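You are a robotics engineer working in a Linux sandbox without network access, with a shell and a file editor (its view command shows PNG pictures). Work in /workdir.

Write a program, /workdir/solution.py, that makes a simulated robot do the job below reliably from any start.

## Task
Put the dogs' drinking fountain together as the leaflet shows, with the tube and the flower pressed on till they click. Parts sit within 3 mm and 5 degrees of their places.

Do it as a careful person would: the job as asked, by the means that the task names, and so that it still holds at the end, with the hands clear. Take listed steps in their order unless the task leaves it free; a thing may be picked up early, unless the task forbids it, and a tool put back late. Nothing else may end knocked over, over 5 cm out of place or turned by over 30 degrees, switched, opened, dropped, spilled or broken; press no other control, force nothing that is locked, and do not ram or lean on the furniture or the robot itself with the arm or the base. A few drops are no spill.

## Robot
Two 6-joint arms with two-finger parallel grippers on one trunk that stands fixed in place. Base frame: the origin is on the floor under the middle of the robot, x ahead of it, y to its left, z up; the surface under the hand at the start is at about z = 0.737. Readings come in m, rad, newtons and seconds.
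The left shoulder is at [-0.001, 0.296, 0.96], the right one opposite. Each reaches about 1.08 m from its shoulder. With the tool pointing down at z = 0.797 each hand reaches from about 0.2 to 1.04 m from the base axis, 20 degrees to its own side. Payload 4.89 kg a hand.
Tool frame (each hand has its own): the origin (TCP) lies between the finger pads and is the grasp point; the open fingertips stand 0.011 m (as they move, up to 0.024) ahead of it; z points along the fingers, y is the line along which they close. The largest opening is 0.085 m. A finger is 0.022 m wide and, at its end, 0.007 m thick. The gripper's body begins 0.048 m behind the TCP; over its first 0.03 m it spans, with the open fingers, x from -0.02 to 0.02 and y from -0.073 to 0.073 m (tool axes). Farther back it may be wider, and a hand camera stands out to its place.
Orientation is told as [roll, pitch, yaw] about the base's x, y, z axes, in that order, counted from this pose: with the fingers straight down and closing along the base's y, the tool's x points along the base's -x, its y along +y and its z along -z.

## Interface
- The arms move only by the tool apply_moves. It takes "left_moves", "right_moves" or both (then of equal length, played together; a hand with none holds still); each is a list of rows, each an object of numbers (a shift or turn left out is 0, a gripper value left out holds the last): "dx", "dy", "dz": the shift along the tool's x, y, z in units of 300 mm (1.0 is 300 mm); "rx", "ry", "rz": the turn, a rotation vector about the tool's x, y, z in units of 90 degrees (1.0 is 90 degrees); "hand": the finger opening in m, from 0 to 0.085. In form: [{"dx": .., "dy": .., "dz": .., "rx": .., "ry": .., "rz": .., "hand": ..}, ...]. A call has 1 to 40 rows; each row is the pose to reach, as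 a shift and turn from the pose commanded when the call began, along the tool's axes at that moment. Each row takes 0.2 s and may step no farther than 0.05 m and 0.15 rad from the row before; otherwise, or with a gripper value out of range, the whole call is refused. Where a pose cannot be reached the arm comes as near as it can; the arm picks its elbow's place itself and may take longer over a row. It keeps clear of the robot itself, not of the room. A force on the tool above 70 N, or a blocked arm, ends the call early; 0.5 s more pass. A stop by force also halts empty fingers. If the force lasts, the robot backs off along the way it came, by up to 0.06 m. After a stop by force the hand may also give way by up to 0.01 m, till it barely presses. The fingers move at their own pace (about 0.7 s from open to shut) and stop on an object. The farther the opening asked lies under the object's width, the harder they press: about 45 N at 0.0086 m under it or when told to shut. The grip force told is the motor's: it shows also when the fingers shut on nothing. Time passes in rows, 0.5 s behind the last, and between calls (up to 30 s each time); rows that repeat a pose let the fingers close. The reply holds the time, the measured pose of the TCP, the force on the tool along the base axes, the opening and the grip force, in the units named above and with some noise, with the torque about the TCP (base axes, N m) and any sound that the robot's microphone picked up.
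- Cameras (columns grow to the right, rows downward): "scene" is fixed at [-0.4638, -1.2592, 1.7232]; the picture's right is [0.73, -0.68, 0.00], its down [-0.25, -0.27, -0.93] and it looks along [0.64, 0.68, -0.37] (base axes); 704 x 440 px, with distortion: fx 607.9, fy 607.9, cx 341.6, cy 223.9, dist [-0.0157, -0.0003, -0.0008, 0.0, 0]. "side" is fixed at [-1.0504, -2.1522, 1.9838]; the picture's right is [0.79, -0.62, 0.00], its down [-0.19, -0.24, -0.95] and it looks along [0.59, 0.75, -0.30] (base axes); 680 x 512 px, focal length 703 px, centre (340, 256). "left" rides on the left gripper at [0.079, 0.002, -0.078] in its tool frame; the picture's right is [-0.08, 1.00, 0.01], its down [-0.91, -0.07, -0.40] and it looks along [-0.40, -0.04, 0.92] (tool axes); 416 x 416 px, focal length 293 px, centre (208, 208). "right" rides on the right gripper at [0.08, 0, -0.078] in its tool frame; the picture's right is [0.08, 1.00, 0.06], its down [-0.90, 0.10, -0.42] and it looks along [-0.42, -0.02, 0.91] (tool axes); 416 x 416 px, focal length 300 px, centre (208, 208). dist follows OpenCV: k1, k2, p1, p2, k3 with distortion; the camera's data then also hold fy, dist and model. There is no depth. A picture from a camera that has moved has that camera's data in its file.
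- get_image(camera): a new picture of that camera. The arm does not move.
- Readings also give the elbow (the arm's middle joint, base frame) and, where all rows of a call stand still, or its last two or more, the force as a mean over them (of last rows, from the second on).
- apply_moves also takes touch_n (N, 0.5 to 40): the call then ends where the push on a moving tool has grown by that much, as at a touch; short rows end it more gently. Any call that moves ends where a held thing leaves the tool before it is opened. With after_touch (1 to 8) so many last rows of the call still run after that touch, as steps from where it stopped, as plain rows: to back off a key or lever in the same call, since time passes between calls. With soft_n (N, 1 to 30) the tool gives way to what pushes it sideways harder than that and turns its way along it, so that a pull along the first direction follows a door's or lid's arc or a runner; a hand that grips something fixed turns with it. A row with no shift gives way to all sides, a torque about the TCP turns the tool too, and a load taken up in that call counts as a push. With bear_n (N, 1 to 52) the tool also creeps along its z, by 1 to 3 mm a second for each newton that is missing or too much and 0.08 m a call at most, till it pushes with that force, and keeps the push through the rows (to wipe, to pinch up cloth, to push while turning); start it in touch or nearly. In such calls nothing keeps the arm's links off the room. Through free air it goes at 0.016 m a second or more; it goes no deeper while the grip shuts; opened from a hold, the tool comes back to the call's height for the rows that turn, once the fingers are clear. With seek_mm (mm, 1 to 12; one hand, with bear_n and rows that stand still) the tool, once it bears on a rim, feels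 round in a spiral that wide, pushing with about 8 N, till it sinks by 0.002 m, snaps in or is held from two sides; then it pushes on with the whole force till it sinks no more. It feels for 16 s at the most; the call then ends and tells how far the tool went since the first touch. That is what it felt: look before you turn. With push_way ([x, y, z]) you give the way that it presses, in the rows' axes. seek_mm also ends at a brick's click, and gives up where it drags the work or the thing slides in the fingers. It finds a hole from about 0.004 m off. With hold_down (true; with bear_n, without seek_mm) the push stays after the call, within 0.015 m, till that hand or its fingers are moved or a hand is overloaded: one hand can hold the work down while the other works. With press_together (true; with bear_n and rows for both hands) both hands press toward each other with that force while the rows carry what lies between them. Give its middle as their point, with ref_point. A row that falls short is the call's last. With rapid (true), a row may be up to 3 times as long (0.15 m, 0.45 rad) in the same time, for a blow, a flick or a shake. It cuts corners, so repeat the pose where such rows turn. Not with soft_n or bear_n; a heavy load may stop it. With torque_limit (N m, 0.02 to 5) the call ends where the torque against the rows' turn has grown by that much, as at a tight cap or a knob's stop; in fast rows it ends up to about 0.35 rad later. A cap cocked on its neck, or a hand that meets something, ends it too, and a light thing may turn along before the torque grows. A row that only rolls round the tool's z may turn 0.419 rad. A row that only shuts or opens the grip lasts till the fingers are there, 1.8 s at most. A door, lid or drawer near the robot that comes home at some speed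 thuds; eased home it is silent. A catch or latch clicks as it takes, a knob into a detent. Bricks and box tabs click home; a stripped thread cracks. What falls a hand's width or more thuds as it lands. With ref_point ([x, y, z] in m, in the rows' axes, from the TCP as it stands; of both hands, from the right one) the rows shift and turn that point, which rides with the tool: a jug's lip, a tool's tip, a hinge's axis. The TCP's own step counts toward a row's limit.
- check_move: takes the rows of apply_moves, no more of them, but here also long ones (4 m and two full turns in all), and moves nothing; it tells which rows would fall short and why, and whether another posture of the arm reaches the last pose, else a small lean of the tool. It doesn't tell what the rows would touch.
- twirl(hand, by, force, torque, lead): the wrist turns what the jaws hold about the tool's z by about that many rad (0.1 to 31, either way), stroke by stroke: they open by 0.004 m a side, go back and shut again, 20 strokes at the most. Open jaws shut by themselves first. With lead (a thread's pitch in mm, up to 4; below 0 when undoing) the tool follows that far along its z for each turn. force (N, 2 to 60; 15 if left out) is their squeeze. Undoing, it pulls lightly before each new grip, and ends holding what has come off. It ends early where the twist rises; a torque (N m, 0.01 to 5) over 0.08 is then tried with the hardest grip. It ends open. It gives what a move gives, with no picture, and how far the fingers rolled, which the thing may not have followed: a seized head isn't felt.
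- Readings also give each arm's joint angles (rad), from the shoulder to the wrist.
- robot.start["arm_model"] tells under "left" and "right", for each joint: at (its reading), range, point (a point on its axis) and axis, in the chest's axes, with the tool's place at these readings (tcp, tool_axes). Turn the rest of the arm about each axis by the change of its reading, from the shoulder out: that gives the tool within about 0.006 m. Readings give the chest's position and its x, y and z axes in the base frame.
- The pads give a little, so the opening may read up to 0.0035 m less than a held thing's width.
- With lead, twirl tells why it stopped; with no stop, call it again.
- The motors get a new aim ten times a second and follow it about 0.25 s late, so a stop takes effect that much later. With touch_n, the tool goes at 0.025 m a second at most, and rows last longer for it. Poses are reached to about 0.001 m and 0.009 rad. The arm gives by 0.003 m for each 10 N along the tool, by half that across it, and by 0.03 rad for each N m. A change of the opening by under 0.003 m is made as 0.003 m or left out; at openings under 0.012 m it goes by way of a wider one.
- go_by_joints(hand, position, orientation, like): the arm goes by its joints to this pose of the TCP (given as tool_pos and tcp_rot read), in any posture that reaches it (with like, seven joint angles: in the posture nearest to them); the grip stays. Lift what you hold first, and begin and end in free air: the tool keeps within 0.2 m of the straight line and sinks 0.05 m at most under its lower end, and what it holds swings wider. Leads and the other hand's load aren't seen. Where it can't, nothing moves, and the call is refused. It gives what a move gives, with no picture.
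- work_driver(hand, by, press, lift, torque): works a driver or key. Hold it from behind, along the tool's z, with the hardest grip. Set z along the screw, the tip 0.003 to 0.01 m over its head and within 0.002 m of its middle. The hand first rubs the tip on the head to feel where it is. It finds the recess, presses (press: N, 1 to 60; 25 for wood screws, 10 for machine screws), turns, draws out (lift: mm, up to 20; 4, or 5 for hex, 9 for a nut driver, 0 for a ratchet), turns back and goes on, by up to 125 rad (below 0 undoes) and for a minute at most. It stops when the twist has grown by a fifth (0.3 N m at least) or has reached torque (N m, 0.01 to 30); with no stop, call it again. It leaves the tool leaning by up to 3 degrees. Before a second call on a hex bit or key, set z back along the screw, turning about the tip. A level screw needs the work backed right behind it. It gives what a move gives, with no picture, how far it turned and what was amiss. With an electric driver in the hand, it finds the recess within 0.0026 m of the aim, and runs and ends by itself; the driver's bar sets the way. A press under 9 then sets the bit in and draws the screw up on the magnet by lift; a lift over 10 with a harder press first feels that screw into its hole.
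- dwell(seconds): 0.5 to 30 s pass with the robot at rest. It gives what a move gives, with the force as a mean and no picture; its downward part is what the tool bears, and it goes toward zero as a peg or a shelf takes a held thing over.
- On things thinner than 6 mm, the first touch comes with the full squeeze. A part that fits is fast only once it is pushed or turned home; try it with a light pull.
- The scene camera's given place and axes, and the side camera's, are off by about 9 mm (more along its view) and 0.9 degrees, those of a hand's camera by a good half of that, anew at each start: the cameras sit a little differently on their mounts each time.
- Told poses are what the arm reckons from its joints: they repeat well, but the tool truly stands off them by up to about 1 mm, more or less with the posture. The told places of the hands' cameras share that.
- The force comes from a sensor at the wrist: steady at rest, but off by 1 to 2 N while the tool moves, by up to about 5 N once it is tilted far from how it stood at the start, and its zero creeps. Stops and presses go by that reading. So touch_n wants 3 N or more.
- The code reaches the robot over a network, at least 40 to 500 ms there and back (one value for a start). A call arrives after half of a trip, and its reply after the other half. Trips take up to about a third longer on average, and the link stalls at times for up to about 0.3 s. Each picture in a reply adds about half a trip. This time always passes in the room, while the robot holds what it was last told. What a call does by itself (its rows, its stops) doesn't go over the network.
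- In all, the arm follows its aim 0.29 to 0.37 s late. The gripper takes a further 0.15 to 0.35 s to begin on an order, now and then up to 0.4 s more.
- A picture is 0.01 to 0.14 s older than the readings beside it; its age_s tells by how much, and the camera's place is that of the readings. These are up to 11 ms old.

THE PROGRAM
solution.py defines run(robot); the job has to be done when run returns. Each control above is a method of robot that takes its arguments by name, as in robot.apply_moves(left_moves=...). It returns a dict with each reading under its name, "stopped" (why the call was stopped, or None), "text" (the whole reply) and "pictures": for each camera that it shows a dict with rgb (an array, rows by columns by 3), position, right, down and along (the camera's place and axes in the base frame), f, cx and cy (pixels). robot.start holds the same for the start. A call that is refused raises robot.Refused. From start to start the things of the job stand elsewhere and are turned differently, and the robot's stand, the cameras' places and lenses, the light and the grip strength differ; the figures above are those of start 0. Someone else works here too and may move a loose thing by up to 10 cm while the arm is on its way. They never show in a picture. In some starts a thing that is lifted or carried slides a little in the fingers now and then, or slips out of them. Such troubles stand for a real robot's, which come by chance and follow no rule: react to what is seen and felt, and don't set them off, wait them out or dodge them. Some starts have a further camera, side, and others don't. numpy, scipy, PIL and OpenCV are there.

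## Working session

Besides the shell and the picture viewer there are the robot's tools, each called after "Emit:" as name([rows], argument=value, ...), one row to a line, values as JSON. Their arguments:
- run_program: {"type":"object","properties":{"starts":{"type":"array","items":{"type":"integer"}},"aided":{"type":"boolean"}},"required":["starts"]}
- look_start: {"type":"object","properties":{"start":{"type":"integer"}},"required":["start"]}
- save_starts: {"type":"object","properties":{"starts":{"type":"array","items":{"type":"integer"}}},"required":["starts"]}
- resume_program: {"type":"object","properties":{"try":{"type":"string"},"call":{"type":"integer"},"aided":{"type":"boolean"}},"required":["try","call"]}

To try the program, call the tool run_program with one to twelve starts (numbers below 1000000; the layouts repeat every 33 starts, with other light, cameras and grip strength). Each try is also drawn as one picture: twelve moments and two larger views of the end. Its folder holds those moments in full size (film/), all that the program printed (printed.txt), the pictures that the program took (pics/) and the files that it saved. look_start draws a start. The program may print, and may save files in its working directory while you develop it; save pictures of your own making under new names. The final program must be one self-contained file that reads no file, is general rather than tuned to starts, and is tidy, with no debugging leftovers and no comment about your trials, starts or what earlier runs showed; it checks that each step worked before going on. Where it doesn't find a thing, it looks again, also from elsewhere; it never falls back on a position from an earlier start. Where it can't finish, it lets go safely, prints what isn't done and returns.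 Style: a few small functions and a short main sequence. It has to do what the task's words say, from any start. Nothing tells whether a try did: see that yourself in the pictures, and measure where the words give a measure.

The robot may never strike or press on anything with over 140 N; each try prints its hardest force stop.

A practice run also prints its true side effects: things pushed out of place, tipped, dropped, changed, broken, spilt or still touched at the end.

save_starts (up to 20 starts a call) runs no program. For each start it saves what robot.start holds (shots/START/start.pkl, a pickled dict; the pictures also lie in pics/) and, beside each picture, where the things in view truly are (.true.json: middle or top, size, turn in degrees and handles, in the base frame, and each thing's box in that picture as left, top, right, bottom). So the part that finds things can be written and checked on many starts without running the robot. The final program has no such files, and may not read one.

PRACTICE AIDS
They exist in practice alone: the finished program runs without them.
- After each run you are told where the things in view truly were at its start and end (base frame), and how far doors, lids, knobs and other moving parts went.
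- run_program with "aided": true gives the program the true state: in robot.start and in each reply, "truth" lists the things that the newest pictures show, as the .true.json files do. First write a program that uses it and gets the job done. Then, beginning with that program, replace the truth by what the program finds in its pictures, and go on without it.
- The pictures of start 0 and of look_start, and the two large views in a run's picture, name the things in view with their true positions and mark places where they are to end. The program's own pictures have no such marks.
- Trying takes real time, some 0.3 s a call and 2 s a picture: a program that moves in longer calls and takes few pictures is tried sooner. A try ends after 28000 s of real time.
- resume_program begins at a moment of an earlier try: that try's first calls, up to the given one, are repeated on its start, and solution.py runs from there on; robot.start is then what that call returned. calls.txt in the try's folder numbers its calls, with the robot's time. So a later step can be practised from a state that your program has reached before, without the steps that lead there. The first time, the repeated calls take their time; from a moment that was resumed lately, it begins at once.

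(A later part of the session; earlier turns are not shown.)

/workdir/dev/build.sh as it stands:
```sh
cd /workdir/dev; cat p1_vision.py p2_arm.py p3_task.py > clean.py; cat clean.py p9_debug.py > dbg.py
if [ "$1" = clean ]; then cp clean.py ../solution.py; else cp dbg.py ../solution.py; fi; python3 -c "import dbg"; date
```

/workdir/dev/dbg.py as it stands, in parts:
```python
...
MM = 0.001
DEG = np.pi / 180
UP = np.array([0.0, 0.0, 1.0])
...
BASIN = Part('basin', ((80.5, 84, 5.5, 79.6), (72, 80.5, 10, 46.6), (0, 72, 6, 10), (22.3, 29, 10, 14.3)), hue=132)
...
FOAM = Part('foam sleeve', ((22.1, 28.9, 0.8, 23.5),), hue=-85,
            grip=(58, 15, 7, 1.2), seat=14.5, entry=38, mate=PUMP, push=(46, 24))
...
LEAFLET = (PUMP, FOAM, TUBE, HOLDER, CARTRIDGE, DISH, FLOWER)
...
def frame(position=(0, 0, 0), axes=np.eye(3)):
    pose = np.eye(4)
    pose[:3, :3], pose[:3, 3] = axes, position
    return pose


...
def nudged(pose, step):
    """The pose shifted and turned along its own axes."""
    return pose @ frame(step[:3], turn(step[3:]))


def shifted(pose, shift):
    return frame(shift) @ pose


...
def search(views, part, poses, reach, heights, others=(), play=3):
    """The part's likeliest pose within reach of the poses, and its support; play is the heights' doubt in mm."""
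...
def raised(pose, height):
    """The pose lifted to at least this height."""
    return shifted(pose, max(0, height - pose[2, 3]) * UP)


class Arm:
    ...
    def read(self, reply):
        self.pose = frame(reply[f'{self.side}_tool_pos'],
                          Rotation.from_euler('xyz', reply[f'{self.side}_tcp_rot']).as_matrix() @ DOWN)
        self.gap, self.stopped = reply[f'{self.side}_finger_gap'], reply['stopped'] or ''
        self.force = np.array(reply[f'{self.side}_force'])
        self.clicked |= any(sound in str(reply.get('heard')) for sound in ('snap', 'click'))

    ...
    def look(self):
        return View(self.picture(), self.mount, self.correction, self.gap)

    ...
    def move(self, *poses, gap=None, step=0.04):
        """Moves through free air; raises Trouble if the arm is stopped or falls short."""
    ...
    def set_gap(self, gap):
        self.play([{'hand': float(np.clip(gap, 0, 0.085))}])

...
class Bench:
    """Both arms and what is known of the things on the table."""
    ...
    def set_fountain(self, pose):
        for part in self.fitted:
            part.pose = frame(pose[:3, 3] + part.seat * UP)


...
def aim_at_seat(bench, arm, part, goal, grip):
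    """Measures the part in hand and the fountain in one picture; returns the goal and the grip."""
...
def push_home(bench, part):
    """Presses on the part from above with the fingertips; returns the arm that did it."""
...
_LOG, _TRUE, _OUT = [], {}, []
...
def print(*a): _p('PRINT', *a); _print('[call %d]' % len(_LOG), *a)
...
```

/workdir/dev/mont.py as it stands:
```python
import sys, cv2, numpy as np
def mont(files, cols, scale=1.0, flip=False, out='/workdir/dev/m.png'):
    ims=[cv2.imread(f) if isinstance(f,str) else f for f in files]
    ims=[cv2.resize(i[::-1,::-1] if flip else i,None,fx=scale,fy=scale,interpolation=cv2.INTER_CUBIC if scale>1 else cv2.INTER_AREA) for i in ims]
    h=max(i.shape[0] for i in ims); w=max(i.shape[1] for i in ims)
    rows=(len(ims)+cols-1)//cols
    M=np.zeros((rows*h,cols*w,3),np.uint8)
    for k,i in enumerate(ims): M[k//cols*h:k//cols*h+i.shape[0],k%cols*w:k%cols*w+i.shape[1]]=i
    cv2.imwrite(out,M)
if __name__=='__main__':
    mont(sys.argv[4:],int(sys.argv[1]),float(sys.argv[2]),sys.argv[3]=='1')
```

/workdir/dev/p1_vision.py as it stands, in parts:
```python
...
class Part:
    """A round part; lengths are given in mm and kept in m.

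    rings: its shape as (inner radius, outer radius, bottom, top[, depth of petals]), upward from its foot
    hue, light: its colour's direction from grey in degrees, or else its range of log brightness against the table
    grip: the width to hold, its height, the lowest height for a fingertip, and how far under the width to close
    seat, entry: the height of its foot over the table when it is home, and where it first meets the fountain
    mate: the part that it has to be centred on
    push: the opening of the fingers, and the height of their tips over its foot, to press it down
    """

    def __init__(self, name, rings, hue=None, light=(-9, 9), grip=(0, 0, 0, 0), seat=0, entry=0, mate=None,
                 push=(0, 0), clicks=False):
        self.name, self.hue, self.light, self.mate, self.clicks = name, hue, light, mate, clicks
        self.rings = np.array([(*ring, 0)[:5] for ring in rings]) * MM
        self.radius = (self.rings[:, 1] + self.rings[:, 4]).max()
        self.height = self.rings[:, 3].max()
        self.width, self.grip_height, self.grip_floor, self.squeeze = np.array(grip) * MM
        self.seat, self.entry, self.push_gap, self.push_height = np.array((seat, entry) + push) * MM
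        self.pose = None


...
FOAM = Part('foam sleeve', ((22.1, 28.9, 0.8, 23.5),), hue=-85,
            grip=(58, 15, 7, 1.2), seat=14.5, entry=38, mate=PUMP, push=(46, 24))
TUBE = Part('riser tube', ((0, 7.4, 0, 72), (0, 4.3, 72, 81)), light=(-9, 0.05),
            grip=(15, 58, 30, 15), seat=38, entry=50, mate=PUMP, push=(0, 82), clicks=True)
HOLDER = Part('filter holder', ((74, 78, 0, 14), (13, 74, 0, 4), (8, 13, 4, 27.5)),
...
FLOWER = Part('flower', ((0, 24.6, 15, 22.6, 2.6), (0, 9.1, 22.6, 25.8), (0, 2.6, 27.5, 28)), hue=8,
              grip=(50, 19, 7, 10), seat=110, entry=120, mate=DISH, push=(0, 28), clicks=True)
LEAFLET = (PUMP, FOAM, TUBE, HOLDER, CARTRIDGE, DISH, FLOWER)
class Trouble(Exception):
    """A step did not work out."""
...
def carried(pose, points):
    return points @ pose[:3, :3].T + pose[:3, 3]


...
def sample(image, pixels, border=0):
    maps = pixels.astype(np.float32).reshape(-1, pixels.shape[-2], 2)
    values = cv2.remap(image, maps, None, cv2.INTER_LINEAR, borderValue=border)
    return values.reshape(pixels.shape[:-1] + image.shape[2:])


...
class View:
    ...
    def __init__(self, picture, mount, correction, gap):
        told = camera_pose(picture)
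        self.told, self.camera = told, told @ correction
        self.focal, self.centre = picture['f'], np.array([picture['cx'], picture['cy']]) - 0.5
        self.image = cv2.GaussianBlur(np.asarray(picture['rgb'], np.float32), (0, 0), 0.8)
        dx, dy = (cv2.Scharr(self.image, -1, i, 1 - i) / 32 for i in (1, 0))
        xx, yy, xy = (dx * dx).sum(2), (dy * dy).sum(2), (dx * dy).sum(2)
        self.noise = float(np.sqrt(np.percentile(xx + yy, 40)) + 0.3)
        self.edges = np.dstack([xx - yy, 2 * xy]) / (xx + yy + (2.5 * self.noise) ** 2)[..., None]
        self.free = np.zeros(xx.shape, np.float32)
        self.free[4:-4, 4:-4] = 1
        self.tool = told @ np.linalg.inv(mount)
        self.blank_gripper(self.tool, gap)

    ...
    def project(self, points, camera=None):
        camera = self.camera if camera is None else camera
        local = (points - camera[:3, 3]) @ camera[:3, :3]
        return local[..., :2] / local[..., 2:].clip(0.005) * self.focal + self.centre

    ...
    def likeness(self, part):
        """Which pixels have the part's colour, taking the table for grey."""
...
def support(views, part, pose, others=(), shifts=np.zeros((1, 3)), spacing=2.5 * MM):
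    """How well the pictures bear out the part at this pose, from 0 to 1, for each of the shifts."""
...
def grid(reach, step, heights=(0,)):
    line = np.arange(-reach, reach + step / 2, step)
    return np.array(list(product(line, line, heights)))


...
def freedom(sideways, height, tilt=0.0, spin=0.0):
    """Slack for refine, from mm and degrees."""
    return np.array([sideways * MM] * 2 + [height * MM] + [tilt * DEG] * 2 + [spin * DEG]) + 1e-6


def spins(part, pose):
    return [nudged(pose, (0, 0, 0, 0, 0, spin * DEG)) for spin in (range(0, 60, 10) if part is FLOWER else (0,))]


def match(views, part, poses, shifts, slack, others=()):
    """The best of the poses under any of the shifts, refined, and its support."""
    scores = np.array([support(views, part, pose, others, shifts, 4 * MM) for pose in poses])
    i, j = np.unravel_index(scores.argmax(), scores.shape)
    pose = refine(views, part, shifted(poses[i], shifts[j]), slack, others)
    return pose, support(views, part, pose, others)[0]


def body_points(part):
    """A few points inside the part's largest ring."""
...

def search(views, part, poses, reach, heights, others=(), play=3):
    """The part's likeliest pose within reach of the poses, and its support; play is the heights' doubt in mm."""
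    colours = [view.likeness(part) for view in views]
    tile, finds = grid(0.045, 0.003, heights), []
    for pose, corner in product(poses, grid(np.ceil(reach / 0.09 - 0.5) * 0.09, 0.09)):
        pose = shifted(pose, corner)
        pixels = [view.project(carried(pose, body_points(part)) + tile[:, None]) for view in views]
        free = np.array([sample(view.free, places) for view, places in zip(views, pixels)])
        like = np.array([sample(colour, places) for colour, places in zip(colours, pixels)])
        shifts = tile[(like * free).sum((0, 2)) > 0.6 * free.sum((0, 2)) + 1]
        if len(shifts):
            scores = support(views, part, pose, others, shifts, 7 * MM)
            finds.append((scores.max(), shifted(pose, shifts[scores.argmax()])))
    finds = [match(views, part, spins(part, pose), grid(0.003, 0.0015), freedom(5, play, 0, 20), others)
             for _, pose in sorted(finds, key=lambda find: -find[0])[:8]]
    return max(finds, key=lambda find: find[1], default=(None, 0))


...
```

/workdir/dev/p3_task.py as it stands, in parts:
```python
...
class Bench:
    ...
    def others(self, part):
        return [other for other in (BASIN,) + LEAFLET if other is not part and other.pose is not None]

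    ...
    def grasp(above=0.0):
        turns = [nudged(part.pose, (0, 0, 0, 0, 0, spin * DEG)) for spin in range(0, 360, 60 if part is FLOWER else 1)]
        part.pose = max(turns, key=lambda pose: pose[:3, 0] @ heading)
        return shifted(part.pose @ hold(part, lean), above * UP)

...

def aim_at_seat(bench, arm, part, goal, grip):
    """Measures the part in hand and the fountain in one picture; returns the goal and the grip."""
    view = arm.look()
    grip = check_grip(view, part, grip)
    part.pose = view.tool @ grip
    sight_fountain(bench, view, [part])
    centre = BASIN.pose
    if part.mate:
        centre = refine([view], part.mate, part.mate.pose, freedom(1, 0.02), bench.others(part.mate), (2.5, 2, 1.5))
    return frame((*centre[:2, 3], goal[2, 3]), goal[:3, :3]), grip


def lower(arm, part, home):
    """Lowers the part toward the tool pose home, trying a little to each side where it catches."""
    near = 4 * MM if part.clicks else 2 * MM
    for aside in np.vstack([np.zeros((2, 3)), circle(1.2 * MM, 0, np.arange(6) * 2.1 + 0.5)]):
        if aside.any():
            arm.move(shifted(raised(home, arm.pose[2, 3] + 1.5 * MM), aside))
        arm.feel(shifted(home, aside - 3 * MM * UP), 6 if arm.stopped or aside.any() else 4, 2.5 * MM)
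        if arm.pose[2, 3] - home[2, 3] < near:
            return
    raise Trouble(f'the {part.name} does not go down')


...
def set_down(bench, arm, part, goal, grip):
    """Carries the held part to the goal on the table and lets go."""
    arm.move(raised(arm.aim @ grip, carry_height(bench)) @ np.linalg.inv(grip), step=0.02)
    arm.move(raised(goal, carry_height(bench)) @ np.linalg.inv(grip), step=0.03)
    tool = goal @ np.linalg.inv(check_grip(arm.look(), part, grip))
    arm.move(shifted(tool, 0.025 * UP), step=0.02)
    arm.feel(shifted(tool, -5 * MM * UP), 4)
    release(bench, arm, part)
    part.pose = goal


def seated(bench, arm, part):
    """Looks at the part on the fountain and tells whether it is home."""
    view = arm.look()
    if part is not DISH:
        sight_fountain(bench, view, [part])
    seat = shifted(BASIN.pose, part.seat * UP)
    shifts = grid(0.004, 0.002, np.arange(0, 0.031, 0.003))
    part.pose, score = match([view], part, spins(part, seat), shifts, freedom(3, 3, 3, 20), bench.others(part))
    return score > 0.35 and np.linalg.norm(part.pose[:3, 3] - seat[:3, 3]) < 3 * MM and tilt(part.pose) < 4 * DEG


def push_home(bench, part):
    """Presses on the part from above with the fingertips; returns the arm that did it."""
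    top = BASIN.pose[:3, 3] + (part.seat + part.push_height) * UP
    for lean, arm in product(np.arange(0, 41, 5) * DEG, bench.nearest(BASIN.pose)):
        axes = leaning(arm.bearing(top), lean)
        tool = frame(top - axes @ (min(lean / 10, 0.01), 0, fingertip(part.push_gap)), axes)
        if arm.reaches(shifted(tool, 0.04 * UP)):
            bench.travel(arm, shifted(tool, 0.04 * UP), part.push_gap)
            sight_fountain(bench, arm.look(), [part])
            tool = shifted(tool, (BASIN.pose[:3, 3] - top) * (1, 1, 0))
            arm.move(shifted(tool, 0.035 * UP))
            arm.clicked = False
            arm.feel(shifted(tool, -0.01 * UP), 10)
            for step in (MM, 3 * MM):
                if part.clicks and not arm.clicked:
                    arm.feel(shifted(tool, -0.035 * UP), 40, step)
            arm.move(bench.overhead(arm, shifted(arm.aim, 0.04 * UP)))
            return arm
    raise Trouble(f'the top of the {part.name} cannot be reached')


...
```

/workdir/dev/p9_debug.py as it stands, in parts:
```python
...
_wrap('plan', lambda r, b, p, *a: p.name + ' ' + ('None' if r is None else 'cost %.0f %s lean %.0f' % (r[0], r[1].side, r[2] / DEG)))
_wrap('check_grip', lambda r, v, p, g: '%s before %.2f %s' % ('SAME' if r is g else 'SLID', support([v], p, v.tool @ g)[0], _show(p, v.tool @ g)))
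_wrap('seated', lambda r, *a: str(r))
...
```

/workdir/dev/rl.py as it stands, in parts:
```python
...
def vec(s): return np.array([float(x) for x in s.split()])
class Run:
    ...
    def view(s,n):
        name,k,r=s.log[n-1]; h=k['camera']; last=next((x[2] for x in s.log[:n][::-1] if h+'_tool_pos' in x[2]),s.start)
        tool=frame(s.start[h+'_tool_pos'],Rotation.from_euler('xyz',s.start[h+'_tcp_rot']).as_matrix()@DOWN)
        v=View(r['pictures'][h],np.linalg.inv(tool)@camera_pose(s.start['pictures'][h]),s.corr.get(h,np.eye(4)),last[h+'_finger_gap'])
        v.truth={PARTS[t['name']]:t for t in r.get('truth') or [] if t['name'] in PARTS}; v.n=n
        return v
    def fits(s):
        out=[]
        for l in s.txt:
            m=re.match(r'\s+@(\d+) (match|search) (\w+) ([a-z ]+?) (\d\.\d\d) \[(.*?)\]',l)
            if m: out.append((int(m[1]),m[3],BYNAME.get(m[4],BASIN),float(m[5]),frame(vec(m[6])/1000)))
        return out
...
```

View /workdir/dev/m.png

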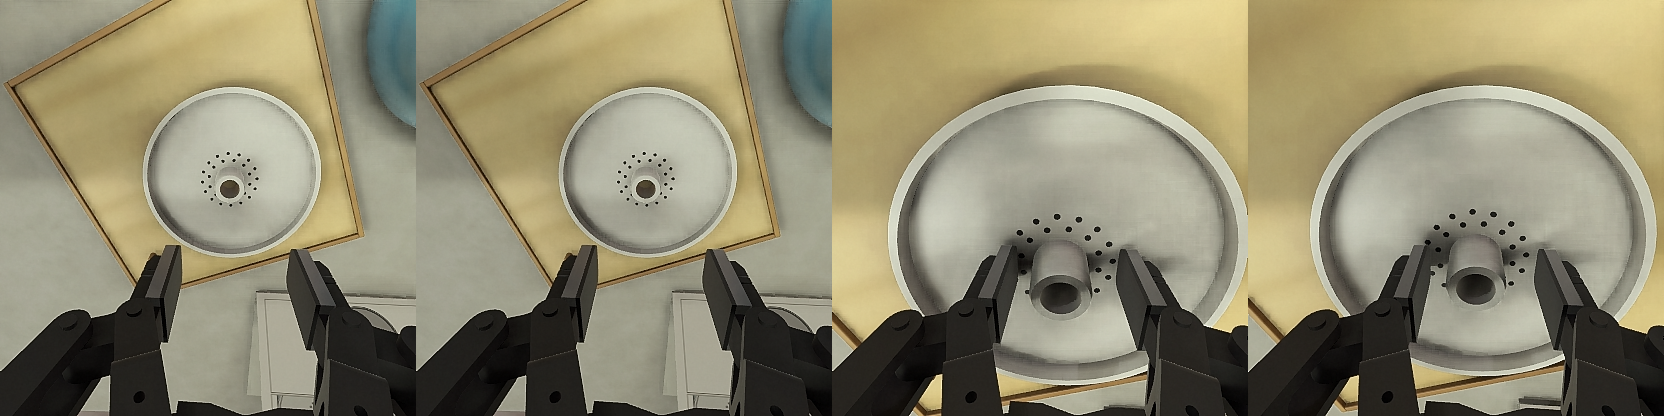

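```bash
cd /workdir/dev; cat > mkexp.py <<'E'
"""python3 mkexp.py RUN CALL exp.py : builds solution.py = debug build + restore() + experiment"""
import sys
from rl import *
R=Run(sys.argv[1]); n=int(sys.argv[2]); poses={}
for k,who,p,sc,pose in R.fits():
    if k<=n and sc>.45 and who in('survey','sight','sight_fountain'): poses[p.name]=pose[:3,3].tolist()
z=poses['basin'][2] if 'basin' in poses else None
if z is None:
    m=[re.search(r'basin \[(.*?)\]',l) for l in R.txt if 'solve_mount' in l][0]; poses['basin']=(vec(m[1])/1000).tolist(); z=poses['basin'][2]
code='''
def restore(robot, fitted):
    bench = Bench(robot); bench.table = %r
    for arm in bench.arms: arm.correction = np.array(%r[arm.side])
    for p in (BASIN,) + LEAFLET: p.pose = frame(%r[p.name])
    bench.fitted += LEAFLET[:fitted]; bench.set_fountain(BASIN.pose)
    return bench
'''%(z,{k:v.tolist() for k,v in R.corr.items()},poses)
open('../solution.py','w').write(open('dbg.py').read()+code+open(sys.argv[3]).read())
E
cat > e1.py <<'E'
def _run(robot):
    bench = restore(robot, 1); arm = bench.left
    for g in (55, 52, 49, 46, 40, 70, 54):
        arm.set_gap(g * MM); view = arm.look()
    grip = np.linalg.inv(view.tool) @ FOAM.pose
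    goal = nudged(shifted(BASIN.pose, FOAM.seat * UP), (0, 0, 0, 0, 0, -15 * DEG))
    def tool(h): return raised(goal, bench.table + h * MM) @ np.linalg.inv(grip)
    arm.move(shifted(arm.aim, .1 * UP)); arm.move(tool(110))
    goal, grip = aim_at_seat(bench, arm, FOAM, goal, grip)
    arm.move(tool(55)); goal, grip = aim_at_seat(bench, arm, FOAM, goal, grip)
    for h in (40, 38, 37, 36, 35, 34, 32, 30, 26, 22):
        arm.move(tool(h)); print(h, arm.force, arm.gap)
        if h in (36, 32, 22): arm.look(); print(_TRUE['foam sleeve'])
    arm.set_gap(.07); arm.look(); print(_TRUE['foam sleeve'])
    arm.move(tool(110)); arm.look(); print(_TRUE['foam sleeve'])
    push_home(bench, FOAM); arm.look(); print(_TRUE['foam sleeve'])
E
python3 mkexp.py 010_start31 58 e1.py; sed -n 56,61p ../runs/010_start31/calls.txt | cut -c1-150
```

```text
56 110.5 s get_image
57 111.8 s apply_moves
58 114.2 s apply_moves
59 115.7 s apply_moves
60 116.1 s get_image
61 118.4 s apply_moves
```

Emit:
resume_program(try="010_start31", call=58, aided=true)

```text
start 31: the program ran to its end; ended at 174 s after 45 calls; force stops 0; side effects: none; picture: runs/011_start31/film.png
truly, at the start (base frame, m): fountain basin middle [0.822, -0.019, 0.784], turned -105.0 degrees; fountain pump middle [0.826, 0.18, 0.774], turned 71.0 degrees; foam sleeve middle [0.837, 0.323, 0.764], turned 115.0 degrees; filter holder middle [0.9, -0.235, 0.766], turned 157.0 degrees; carbon cartridge middle [0.672, -0.312, 0.754], turned 90.0 degrees; drinking dish middle [0.939, 0.24, 0.768], turned 39.0 degrees; riser tube middle [0.963, -0.315, 0.793], turned -156.0 degrees; flower spout middle [0.672, -0.229, 0.758], turned -10.0 degrees; spout parts board middle [0.884, -0.251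, 0.753], turned -75.0 degrees
truly, at the end (base frame, m): fountain basin middle [0.822, -0.019, 0.784], turned -105.0 degrees; fountain pump middle [0.821, -0.018, 0.772], turned 56.0 degrees; foam sleeve middle [0.82, -0.019, 0.771], turned 92.0 degrees; filter holder middle [0.9, -0.235, 0.766], turned 157.0 degrees; carbon cartridge middle [0.672, -0.312, 0.754], turned 90.0 degrees; drinking dish middle [0.939, 0.24, 0.768], turned 39.0 degrees; riser tube middle [0.963, -0.315, 0.793], turned -156.0 degrees; flower spout middle [0.672, -0.229, 0.758], turned -10.0 degrees; spout parts board middle [0.884, -0.251, 0.753], turned -75.0 degrees; pump parts board middle [0.904, 0.247, 0.75], turned -100.0 degrees; fountain leaflet middle [1.179, 0.058, 0.877], turned -89.0 degrees; pink gift box right inner wall middle [0.843, -0.068, 0.541], turned to 0.0 degrees (shut 90.0, open 0.0); pink gift box right outer wall middle [0.874, -0.013, 0.541], turned to -0.0 degrees (shut 90.0, open 0.0); pink gift box right front ear middle [0.802, 0.036, 0.541], turned to -0.0 degrees (shut 90.0, open 0.0); pink gift box front wall middle [0.857, 0.133, 0.541], turned to 0.0 degrees (shut 90.0, open 0.0)
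truly, parts that move: pink gift box right inner wall turns from 90 (shut) to 0 (open) degrees: 0 at the start, 0 to 0 on the way, 0 at the end; pink gift box right front ear turns from 90 (shut) to 0 (open) degrees: -0 at the start, -0 to -0 on the way, -0 at the end; pink gift box right outer wall turns from 90 (shut) to 0 (open) degrees: -0 at the start, -0 to -0 on the way, -0 at the end; pink gift box front wall turns from 90 (shut) to 0 (open) degrees: 0 at the start, 0 to 0 on the way, 0 at the end
[call 22] 40 [-0.2  0.2  0.2] 0.0545
[call 23] 38 [-0.1  0.   0.2] 0.0545
[call 24] 37 [-0.3 -0.2  0.6] 0.0545
[call 25] 36 [-0.3 -0.4  0.4] 0.0545
[call 26] {'name': 'foam sleeve', 'centre': [0.819, -0.018, 0.794], 'size': [0.058, 0.058, 0.024], 'yaw': 99.0, 'tilt': 0, 'foot_top_z': [0.782, 0.806]}
[call 27] 35 [-0.2 -0.1  0.2] 0.0545
[call 28] 34 [-0.2  0.2  0.3] 0.0547
[call 29] 32 [-0.4  0.1 -0.1] 0.0557
[call 30] {'name': 'foam sleeve', 'centre': [0.819, -0.018, 0.791], 'size': [0.058, 0.058, 0.024], 'yaw': 98.0, 'tilt': 8, 'foot_top_z': [0.774, 0.808]}
[call 31] 30 [-0.6  0.3 -0.3] 0.0576
[call 32] 26 [ 0.2 -0.5  2.8] 0.0576
[call 33] 22 [ 2.1 -1.5  2.6] 0.0576
[call 34] {'name': 'foam sleeve', 'centre': [0.82, -0.018, 0.781], 'size': [0.058, 0.058, 0.024], 'yaw': 98.0, 'tilt': 10, 'foot_top_z': [0.762, 0.799]}
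[call 36] {'name': 'foam sleeve', 'centre': [0.821, -0.019, 0.771], 'size': [0.058, 0.058, 0.024], 'yaw': 91.0, 'tilt': 0, 'foot_top_z': [0.759, 0.783]}
[call 38] {'name': 'foam sleeve', 'centre': [0.821, -0.019, 0.771], 'size': [0.058, 0.058, 0.024], 'yaw': 91.0, 'tilt': 0, 'foot_top_z': [0.759, 0.783]}
[call 45] {'name': 'foam sleeve', 'centre': [0.82, -0.019, 0.771], 'size': [0.058, 0.058, 0.024], 'yaw': 92.0, 'tilt': 0, 'foot_top_z': [0.759, 0.783]}
```

```bash
cd /workdir; grep -v PRINT runs/011_start31/log.txt | cut -c1-170; python3 dev/mont.py 5 0.9 0 $(ls runs/011_start31/pics/*.png | tail -15 | head -13)
```

```text
#3 117s l set_gap<_run [836.8 324.  779.2] [-0.1 -0.2 -0.8] F [-0.4 -0.3  0.9] gap 54.7 1N  
#5 119s l set_gap<_run [836.8 323.9 779.5] [-0.1 -0.2 -0.8] F [-0.2  0.   1.2] gap 52.1 2N  
#7 121s l set_gap<_run [836.8 323.6 779.8] [-0.1 -0.2 -0.8] F [-0.1 -0.2  1.3] gap 48.7 3N  
#9 123s l set_gap<_run [836.9 323.6 779.8] [ 0.2  0.2 -0.8] F [-0.5  0.   3.2] gap 46.8 4N  
#11 126s l set_gap<_run [836.9 323.6 779.7] [ 0.3  0.2 -0.8] F [-0.1  0.2  2.5] gap 41.5 7N  
#13 128s l set_gap<_run [837.  323.8 779. ] [-0.1 -0.2 -0.8] F [ 0.  -0.4  0.2] gap 70.1 0N  
#15 130s l set_gap<_run [837.  323.8 779.3] [-0.1 -0.2 -0.7] F [0.  0.1 1.1] gap 54.5 2N  
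#17 132s l move<_run [837.1 323.3 879.3] [-0.1 -0.3 -0.7] F [-0.6  0.1 -0.5] gap 54.5 1N  
#18 135s l move<_run [821.8 -18.7 880.2] [  0.1  -0.2 -15.7] F [-0.9  0.6 -0.2] gap 54.5 1N  
   @19 match check_grip foam sleeve 0.61 [824.6 -19.7 851.7] tilt 0.1 err [ 2.6 -0.7 -2.3] ttilt 0
   @19 check_grip aim_at_seat SLID before 0.49 [822.  -19.  854.4] tilt 0.1 err [ 0.  -0.1  0.4] ttilt 0
   @19 match sight_fountain fountain 0.69 [821.8 -18.2 744.9] tilt 0.0 err [-0.2  0.8  0.9] ttilt 0
   @19 refine aim_at_seat pump [822.  -18.3 750.9] tilt 0.0 err [0.  0.7 0.9] ttilt 0
#20 137s l move<_run [819.2 -17.5 828.1] [  0.   -0.3 -15.7] F [-0.5 -0.1  0. ] gap 54.5 1N  
   @21 match check_grip foam sleeve 0.63 [822.5 -18.7 798.5] tilt 0.4 err [ 3.4 -0.7 -2.5] ttilt 0
   @21 check_grip aim_at_seat SAME before 0.63 [821.9 -18.6 798.8] tilt 0.1 err [ 3.  -0.6 -2.2] ttilt 0
   @21 match sight_fountain fountain 0.66 [822.  -18.3 744.9] tilt 0.0 err [-0.   0.7  0.9] ttilt 0
   @21 refine aim_at_seat pump [821.9 -18.3 750.9] tilt 0.0 err [-0.1  0.7  0.9] ttilt 0
#22 139s l move<_run [819.  -17.3 812.9] [  0.   -0.3 -15.7] F [-0.2  0.2  0.2] gap 54.5 1N  
#23 140s l move<_run [819.  -17.4 811. ] [  0.   -0.3 -15.7] F [-0.1  0.   0.2] gap 54.5 2N  
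#24 141s l move<_run [819.1 -17.3 810. ] [  0.   -0.3 -15.7] F [-0.3 -0.2  0.6] gap 54.5 1N  
#25 142s l move<_run [819.2 -17.2 809. ] [  0.   -0.3 -15.7] F [-0.3 -0.4  0.4] gap 54.5 1N  
#27 144s l move<_run [819.3 -17.2 809.1] [  0.   -0.3 -15.7] F [-0.2 -0.1  0.2] gap 54.5 1N  
#28 145s l move<_run [818.9 -17.5 807.2] [  0.   -0.3 -15.7] F [-0.2  0.2  0.3] gap 54.7 1N  
#29 146s l move<_run [819.  -17.7 805.1] [  0.   -0.3 -15.7] F [-0.4  0.1 -0.1] gap 55.7 2N  
#31 148s l move<_run [819.1 -17.5 803.8] [  0.   -0.3 -15.7] F [-0.6  0.3 -0.3] gap 57.6 15N  
#32 149s l move<_run [819.8 -18.  801.7] [ -0.1  -0.6 -15.7] F [ 0.2 -0.5  2.8] gap 57.6 16N  
#33 150s l move<_run [819.8 -17.2 794.5] [  0.1  -0.3 -15.7] F [ 2.1 -1.5  2.6] gap 57.6 14N  
#35 152s l set_gap<_run [819.  -16.9 793.5] [  0.3   0.2 -15.7] F [0.2 0.  0. ] gap 70.1 0N  
#37 154s l move<_run [819.2 -17.6 881.4] [  0.3   0.1 -15.7] F [ 0.   0.  -0.6] gap 70.1 0N  
#39 160s l move<park<travel [ 356.2  251.5 1040.1] [ 0.2  0.  -7.1] F [ 0.1 -0.1 -0.1] gap 70.1 0N  
#40 166s r move<travel<push_home [821.9 -17.9 845. ] [ 0.2 -0.1 18.7] F [ 0.5 -0.6  0.2] gap 46.3 0N  
   @41 match sight_fountain fountain 0.67 [820.4 -18.8 744.9] tilt 0.0 err [-1.6  0.2  0.9] ttilt 0
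#42 167s r move<push_home<_run [820.8 -18.3 839.9] [ 0.2 -0.1 18.7] F [0.4 0.  0.3] gap 46.3 0N  
#43 172s r feel<push_home<_run [821.2 -19.1 802.9] [ 0.2 -0.1 18.7] F [-0.7 -0.1  0.8] gap 46.3 0N {'touch_n': 10} TOUCH
#44 173s r move<push_home<_run [820.7 -19.1 934.7] [ 0.2 -0.1 18.7] F [ 0.  -0.7 -1. ] gap 46.3 0N  
```

View /workdir/dev/m.png

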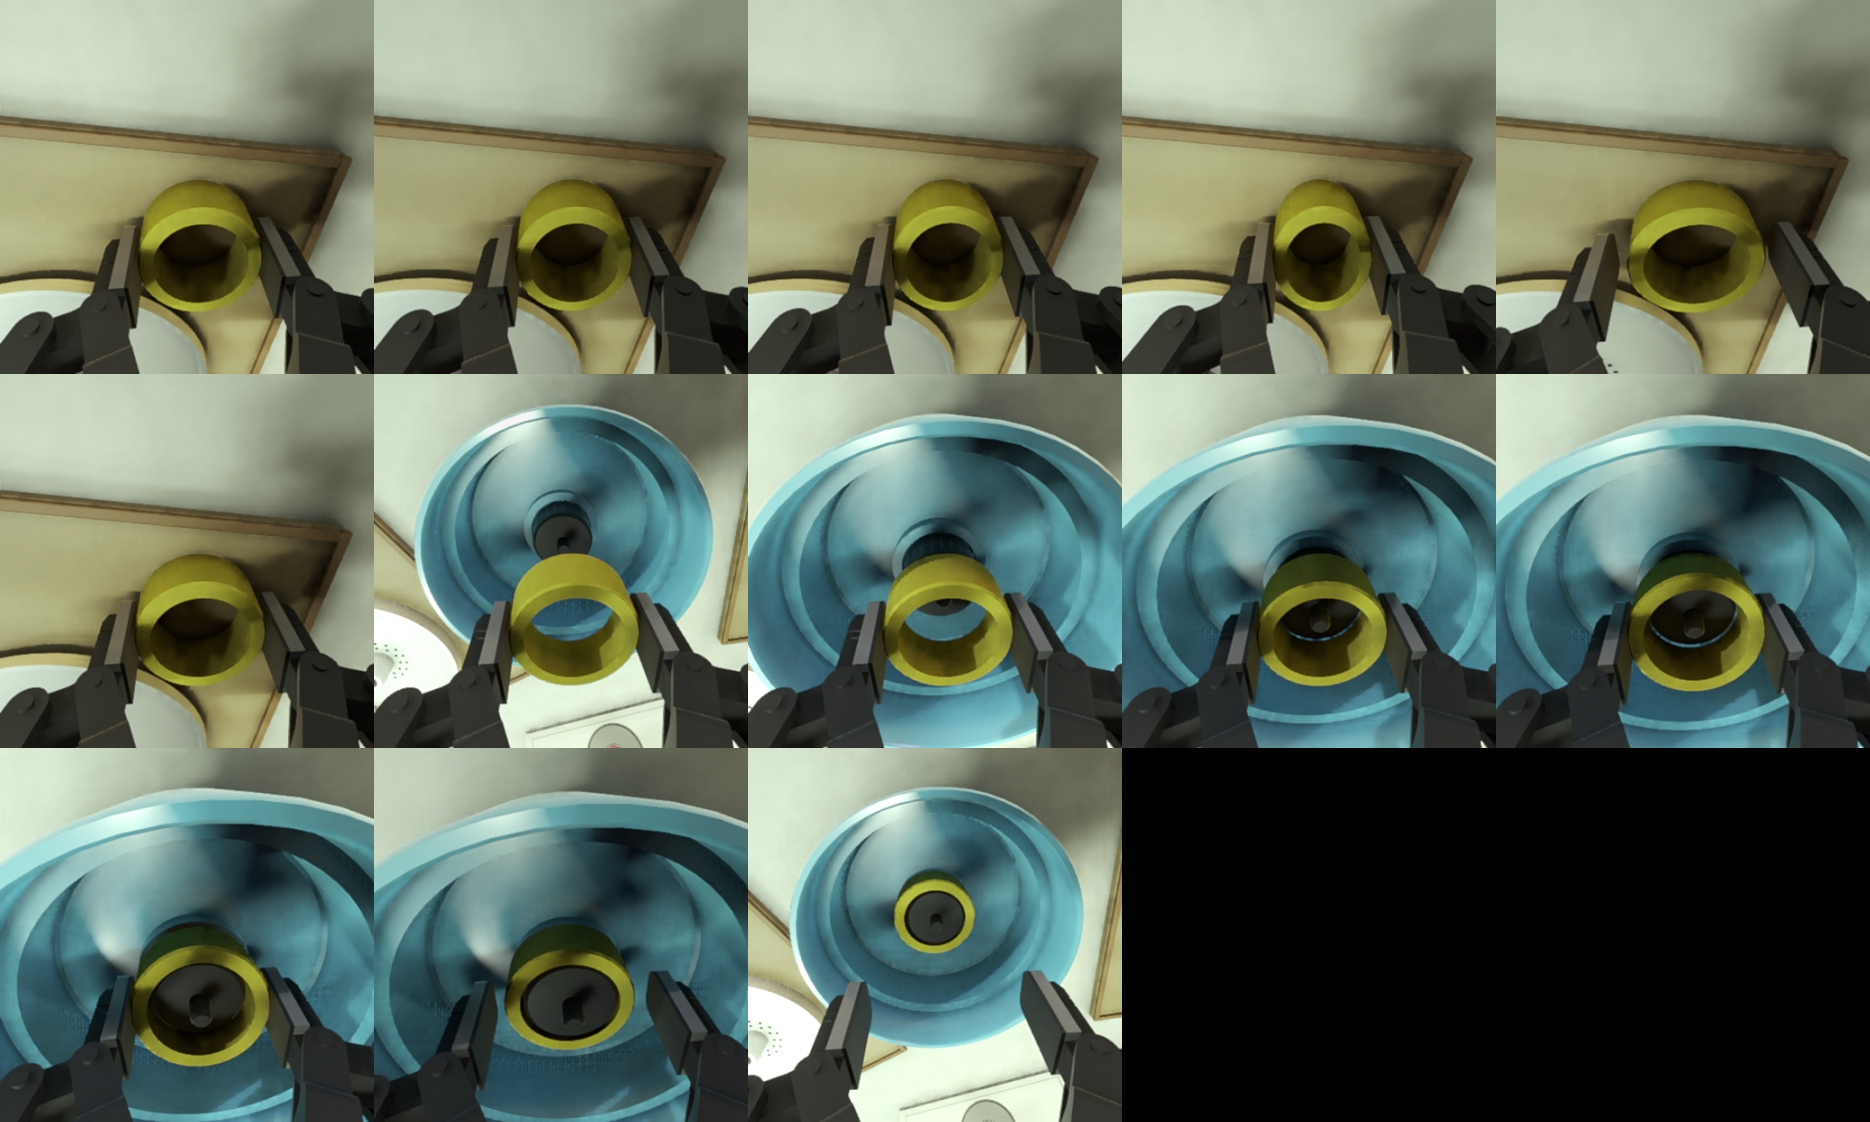

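```bash
cd /workdir/dev; cat > t5.py <<'E'
from rl import *
import collections
runs=['009_start15']+['010_start%d'%s for s in (0,5,8,19,28,31)]
res=collections.defaultdict(list)
for r in runs:
    R=Run(r); seen=collections.Counter()
    for n,who,p,sc,pose in R.fits():
        if who not in('sight','survey') or sc<(.45 if who=='survey' else .3): continue
        seen[who,p]+=1
        if seen[who,p]>3: continue
        pic=R.log[n-1][2]['pictures']; h=R.log[n-1][1]['camera']; rgb=pic[h]['rgb']; row=[]
        for g,bl in ((1,0),(.7,0),(.5,0),(1,.7),(.6,.7)):
            im=255*((np.float32(rgb)+3)/258)**g
            pic[h]['rgb']=cv2.GaussianBlur(im,(0,0),bl) if bl else im
            v=R.view(n); s=support([v],p,pose)[0]
            sh=grid(.09,.003); sh=sh[np.linalg.norm(sh,axis=1)>.012]
            row+=[s,support([v],p,pose,(),sh).max()]
        pic[h]['rgb']=rgb
        res[p.name,who,seen[who,p] if who=='sight' else 0].append(row)
for k in sorted(res): print('%-14s %-6s %d'%k,len(res[k]),np.mean(res[k],0),'min',np.min(res[k],0)[::2])
E
python3 t5.py
```

```text
cartridge      sight  1 1 [0.81 0.35 0.81 0.35 0.81 0.34 0.8  0.38 0.8  0.37] min [0.81 0.81 0.81 0.8  0.8 ]
cartridge      sight  2 1 [0.75 0.31 0.76 0.31 0.76 0.3  0.75 0.33 0.76 0.32] min [0.75 0.76 0.76 0.75 0.76]
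cartridge      sight  3 1 [0.66 0.17 0.68 0.17 0.69 0.18 0.67 0.17 0.69 0.19] min [0.66 0.68 0.69 0.67 0.69]
cartridge      survey 0 19 [0.78 0.33 0.78 0.33 0.78 0.32 0.78 0.36 0.78 0.36] min [0.75 0.75 0.75 0.76 0.75]
drinking dish  sight  1 1 [0.78 0.23 0.78 0.23 0.78 0.23 0.78 0.26 0.78 0.26] min [0.78 0.78 0.78 0.78 0.78]
drinking dish  sight  2 1 [0.76 0.17 0.77 0.18 0.77 0.18 0.78 0.19 0.79 0.2 ] min [0.76 0.77 0.77 0.78 0.79]
drinking dish  sight  3 1 [0.59 0.18 0.6  0.18 0.6  0.18 0.65 0.21 0.65 0.21] min [0.59 0.6  0.6  0.65 0.65]
drinking dish  survey 0 19 [0.64 0.44 0.64 0.44 0.64 0.43 0.65 0.46 0.65 0.45] min [0.54 0.53 0.52 0.57 0.56]
filter holder  sight  1 2 [0.79 0.37 0.78 0.36 0.78 0.34 0.8  0.4  0.79 0.38] min [0.79 0.78 0.77 0.79 0.78]
filter holder  sight  2 2 [0.75 0.27 0.75 0.26 0.74 0.25 0.76 0.3  0.75 0.28] min [0.74 0.74 0.73 0.76 0.75]
filter holder  sight  3 2 [0.71 0.27 0.7  0.25 0.69 0.24 0.72 0.29 0.72 0.27] min [0.7  0.7  0.69 0.72 0.72]
filter holder  survey 0 19 [0.67 0.43 0.66 0.42 0.65 0.42 0.66 0.45 0.64 0.44] min [0.29 0.29 0.28 0.3  0.3 ]
flower         survey 0 19 [0.51 0.26 0.5  0.26 0.5  0.26 0.52 0.27 0.51 0.27] min [0.3  0.3  0.3  0.29 0.3 ]
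foam sleeve    sight  1 4 [0.77 0.28 0.78 0.29 0.79 0.3  0.77 0.3  0.79 0.31] min [0.72 0.74 0.75 0.73 0.75]
foam sleeve    sight  2 4 [0.72 0.23 0.73 0.23 0.74 0.23 0.72 0.24 0.75 0.24] min [0.65 0.68 0.69 0.67 0.7 ]
foam sleeve    sight  3 4 [0.56 0.24 0.58 0.24 0.59 0.24 0.57 0.26 0.6  0.25] min [0.55 0.57 0.57 0.56 0.59]
foam sleeve    survey 0 15 [0.73 0.32 0.74 0.32 0.74 0.32 0.73 0.35 0.74 0.35] min [0.67 0.68 0.68 0.66 0.66]
pump           sight  1 7 [0.57 0.23 0.6  0.23 0.61 0.23 0.56 0.25 0.6  0.25] min [0.51 0.55 0.57 0.51 0.57]
pump           sight  2 7 [0.56 0.24 0.59 0.24 0.61 0.24 0.55 0.25 0.6  0.25] min [0.47 0.51 0.53 0.46 0.5 ]
pump           sight  3 7 [0.41 0.23 0.44 0.23 0.45 0.23 0.4  0.24 0.44 0.24] min [0.34 0.38 0.4  0.34 0.39]
pump           survey 0 13 [0.65 0.26 0.66 0.26 0.67 0.26 0.64 0.27 0.66 0.27] min [0.61 0.63 0.63 0.6  0.62]
riser tube     sight  1 3 [0.55 0.32 0.55 0.31 0.55 0.31 0.54 0.33 0.54 0.32] min [0.51 0.51 0.51 0.51 0.51]
riser tube     sight  2 3 [0.59 0.29 0.59 0.28 0.59 0.28 0.59 0.3  0.59 0.29] min [0.57 0.57 0.57 0.56 0.56]
riser tube     sight  3 3 [0.48 0.37 0.48 0.38 0.49 0.38 0.47 0.37 0.48 0.38] min [0.39 0.4  0.41 0.38 0.39]
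riser tube     survey 0 17 [0.5  0.36 0.5  0.36 0.5  0.36 0.47 0.36 0.47 0.36] min [0.44 0.44 0.44 0.42 0.42]
```

```bash
cd /workdir/dev; python3 - <<'E'
s=open('p1_vision.py').read()
s=s.replace("dx, dy = (cv2.Scharr(self.image, -1, i, 1 - i) / 32 for i in (1, 0))","dx, dy = (0.7 * cv2.Scharr(np.sqrt(self.image + 3), -1, i, 1 - i) for i in (1, 0))")
s=s.replace("grip=(58, 15, 7, 1.2), seat=14.5, entry=38,","grip=(58, 15, 7, 4), seat=14.5, entry=38, short=16,")
s=s.replace("seat=38, entry=50,","seat=38, entry=50, short=4,")
s=s.replace("seat=110, entry=120,","seat=110, entry=120, short=5,")
s=s.replace('''seat=0, entry=0, mate=None,
                 push''','''seat=0, entry=0, short=2,
                 mate=None, push''')
s=s.replace('''    mate: the part''','''    short: how far short of home it may stop and yet be on its way in
    mate: the part''')
s=s.replace("self.seat, self.entry, self.push_gap, self.push_height = np.array((seat, entry) + push) * MM","self.seat, self.entry, self.short, self.push_gap, self.push_height = np.array((seat, entry, short) + push) * MM")
s=s.replace('''def search(views''','''def colour_share(view, part, pose):
    """The share of the part's body that shows its colour, if it is at this pose."""
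    pixels = view.project(carried(pose, body_points(part)))
    free = sample(view.free, pixels)
    return (sample(view.likeness(part), pixels) * free).sum() / (free.sum() + 0.5)


def search(views''')
open('p1_vision.py','w').write(s)

s=open('p3_task.py').read()
a=s.index("    view = arm.look()\n    if abs(arm.gap"); b=s.index('def aim_at_seat')
s=s[:a]+'''    if abs(arm.gap - part.width) > 6 * MM:
        raise Trouble(f'the fingers missed the {part.name}')
    view, flat = arm.look(), squashed(arm, part)
    pose, _ = match([view], part, [part.pose @ flat], grid(0.002, 0.001), freedom(2, 0.1, 0, 10), bench.others(part))
    part.pose = pose @ np.linalg.inv(flat)
    grasp()
    return np.linalg.inv(view.tool) @ part.pose


def squashed(arm, part):
    """How the grip flattens the part, in the part's frame."""
    return np.diag([1, min(1, arm.gap / part.width) if part is FOAM else 1, 1, 1])


def check_grip(arm, view, part, grip):
    """The part's pose in the tool frame, measured anew if it has slid in the fingers."""
    pose, flat, pivot = view.tool @ grip, squashed(arm, part), frame(part.grip_height * UP)
    poses = [pose @ nudged(pivot, (0, 0, 0, 0, angle * DEG, 0)) @ np.linalg.inv(pivot) @ flat
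             for angle in range(-24, 25, 3)]
    slack = np.array([3 * MM, 0.5 * MM, 3 * MM, 1e-6, 5 * DEG, 5 * DEG if part is FLOWER else 1e-6])
    slid, score = match([view], part, poses, grid(0.012, 0.0012) @ pose[:3, [0, 2, 1]].T, slack)
    if arm.gap < part.width - 6 * MM or score < 0.25 or part.hue and colour_share(view, part, slid) < 0.4:
        raise Trouble(f'the {part.name} is not in the fingers as it should be')
    if score < support([view], part, pose @ flat)[0] + 0.04:
        return grip
    return np.linalg.inv(view.tool) @ slid @ np.linalg.inv(flat)


'''+s[b:]
s=s.replace("freedom(2, 0.1, 0, 10), bench.others(part))","freedom(2, 0.1, 0, 10 * (part is FLOWER)),\n                    bench.others(part))")
s=s.replace("grip = check_grip(view, part, grip)","grip = check_grip(arm, view, part, grip)")
s=s.replace("check_grip(arm.look(), part, grip)","check_grip(arm, arm.look(), part, grip)")
s=s.replace("    near = 4 * MM if part.clicks else 2 * MM\n","")
s=s.replace("home[2, 3] < near:","home[2, 3] < part.short:")
a=s.index("    shifts = grid(0.004, 0.002, np.arange(0, 0.031"); b=s.index('def push_home')
s=s[:a]+'''    poses, others = spins(part, seat), bench.others(part)
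    _, home = match([view], part, poses, grid(0.001, 0.001), freedom(1, 0.5, 1, 20), others)
    part.pose, best = match([view], part, poses, grid(0.004, 0.002, np.arange(0.004, 0.04, 0.003)),
                            freedom(3, 3, 3, 20), others)
    if home > max(0.35, 0.8 * best):
        part.pose = seat
    return part.pose is seat


'''+s[b:]
open('p3_task.py','w').write(s)
s=open('p9_debug.py').read()
s=s.replace("lambda r, v, p, g: '%s before %.2f %s' % ('SAME' if r is g else 'SLID', support([v], p, v.tool @ g)[0]","lambda r, a, v, p, g: '%s before %.2f col %.2f %s' % ('SAME' if r is g else 'SLID', support([v], p, v.tool @ g @ squashed(a, p))[0], colour_share(v, p, v.tool @ r)")
open('p9_debug.py','w').write(s)
E
sh build.sh
```

```text
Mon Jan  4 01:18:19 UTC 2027
```

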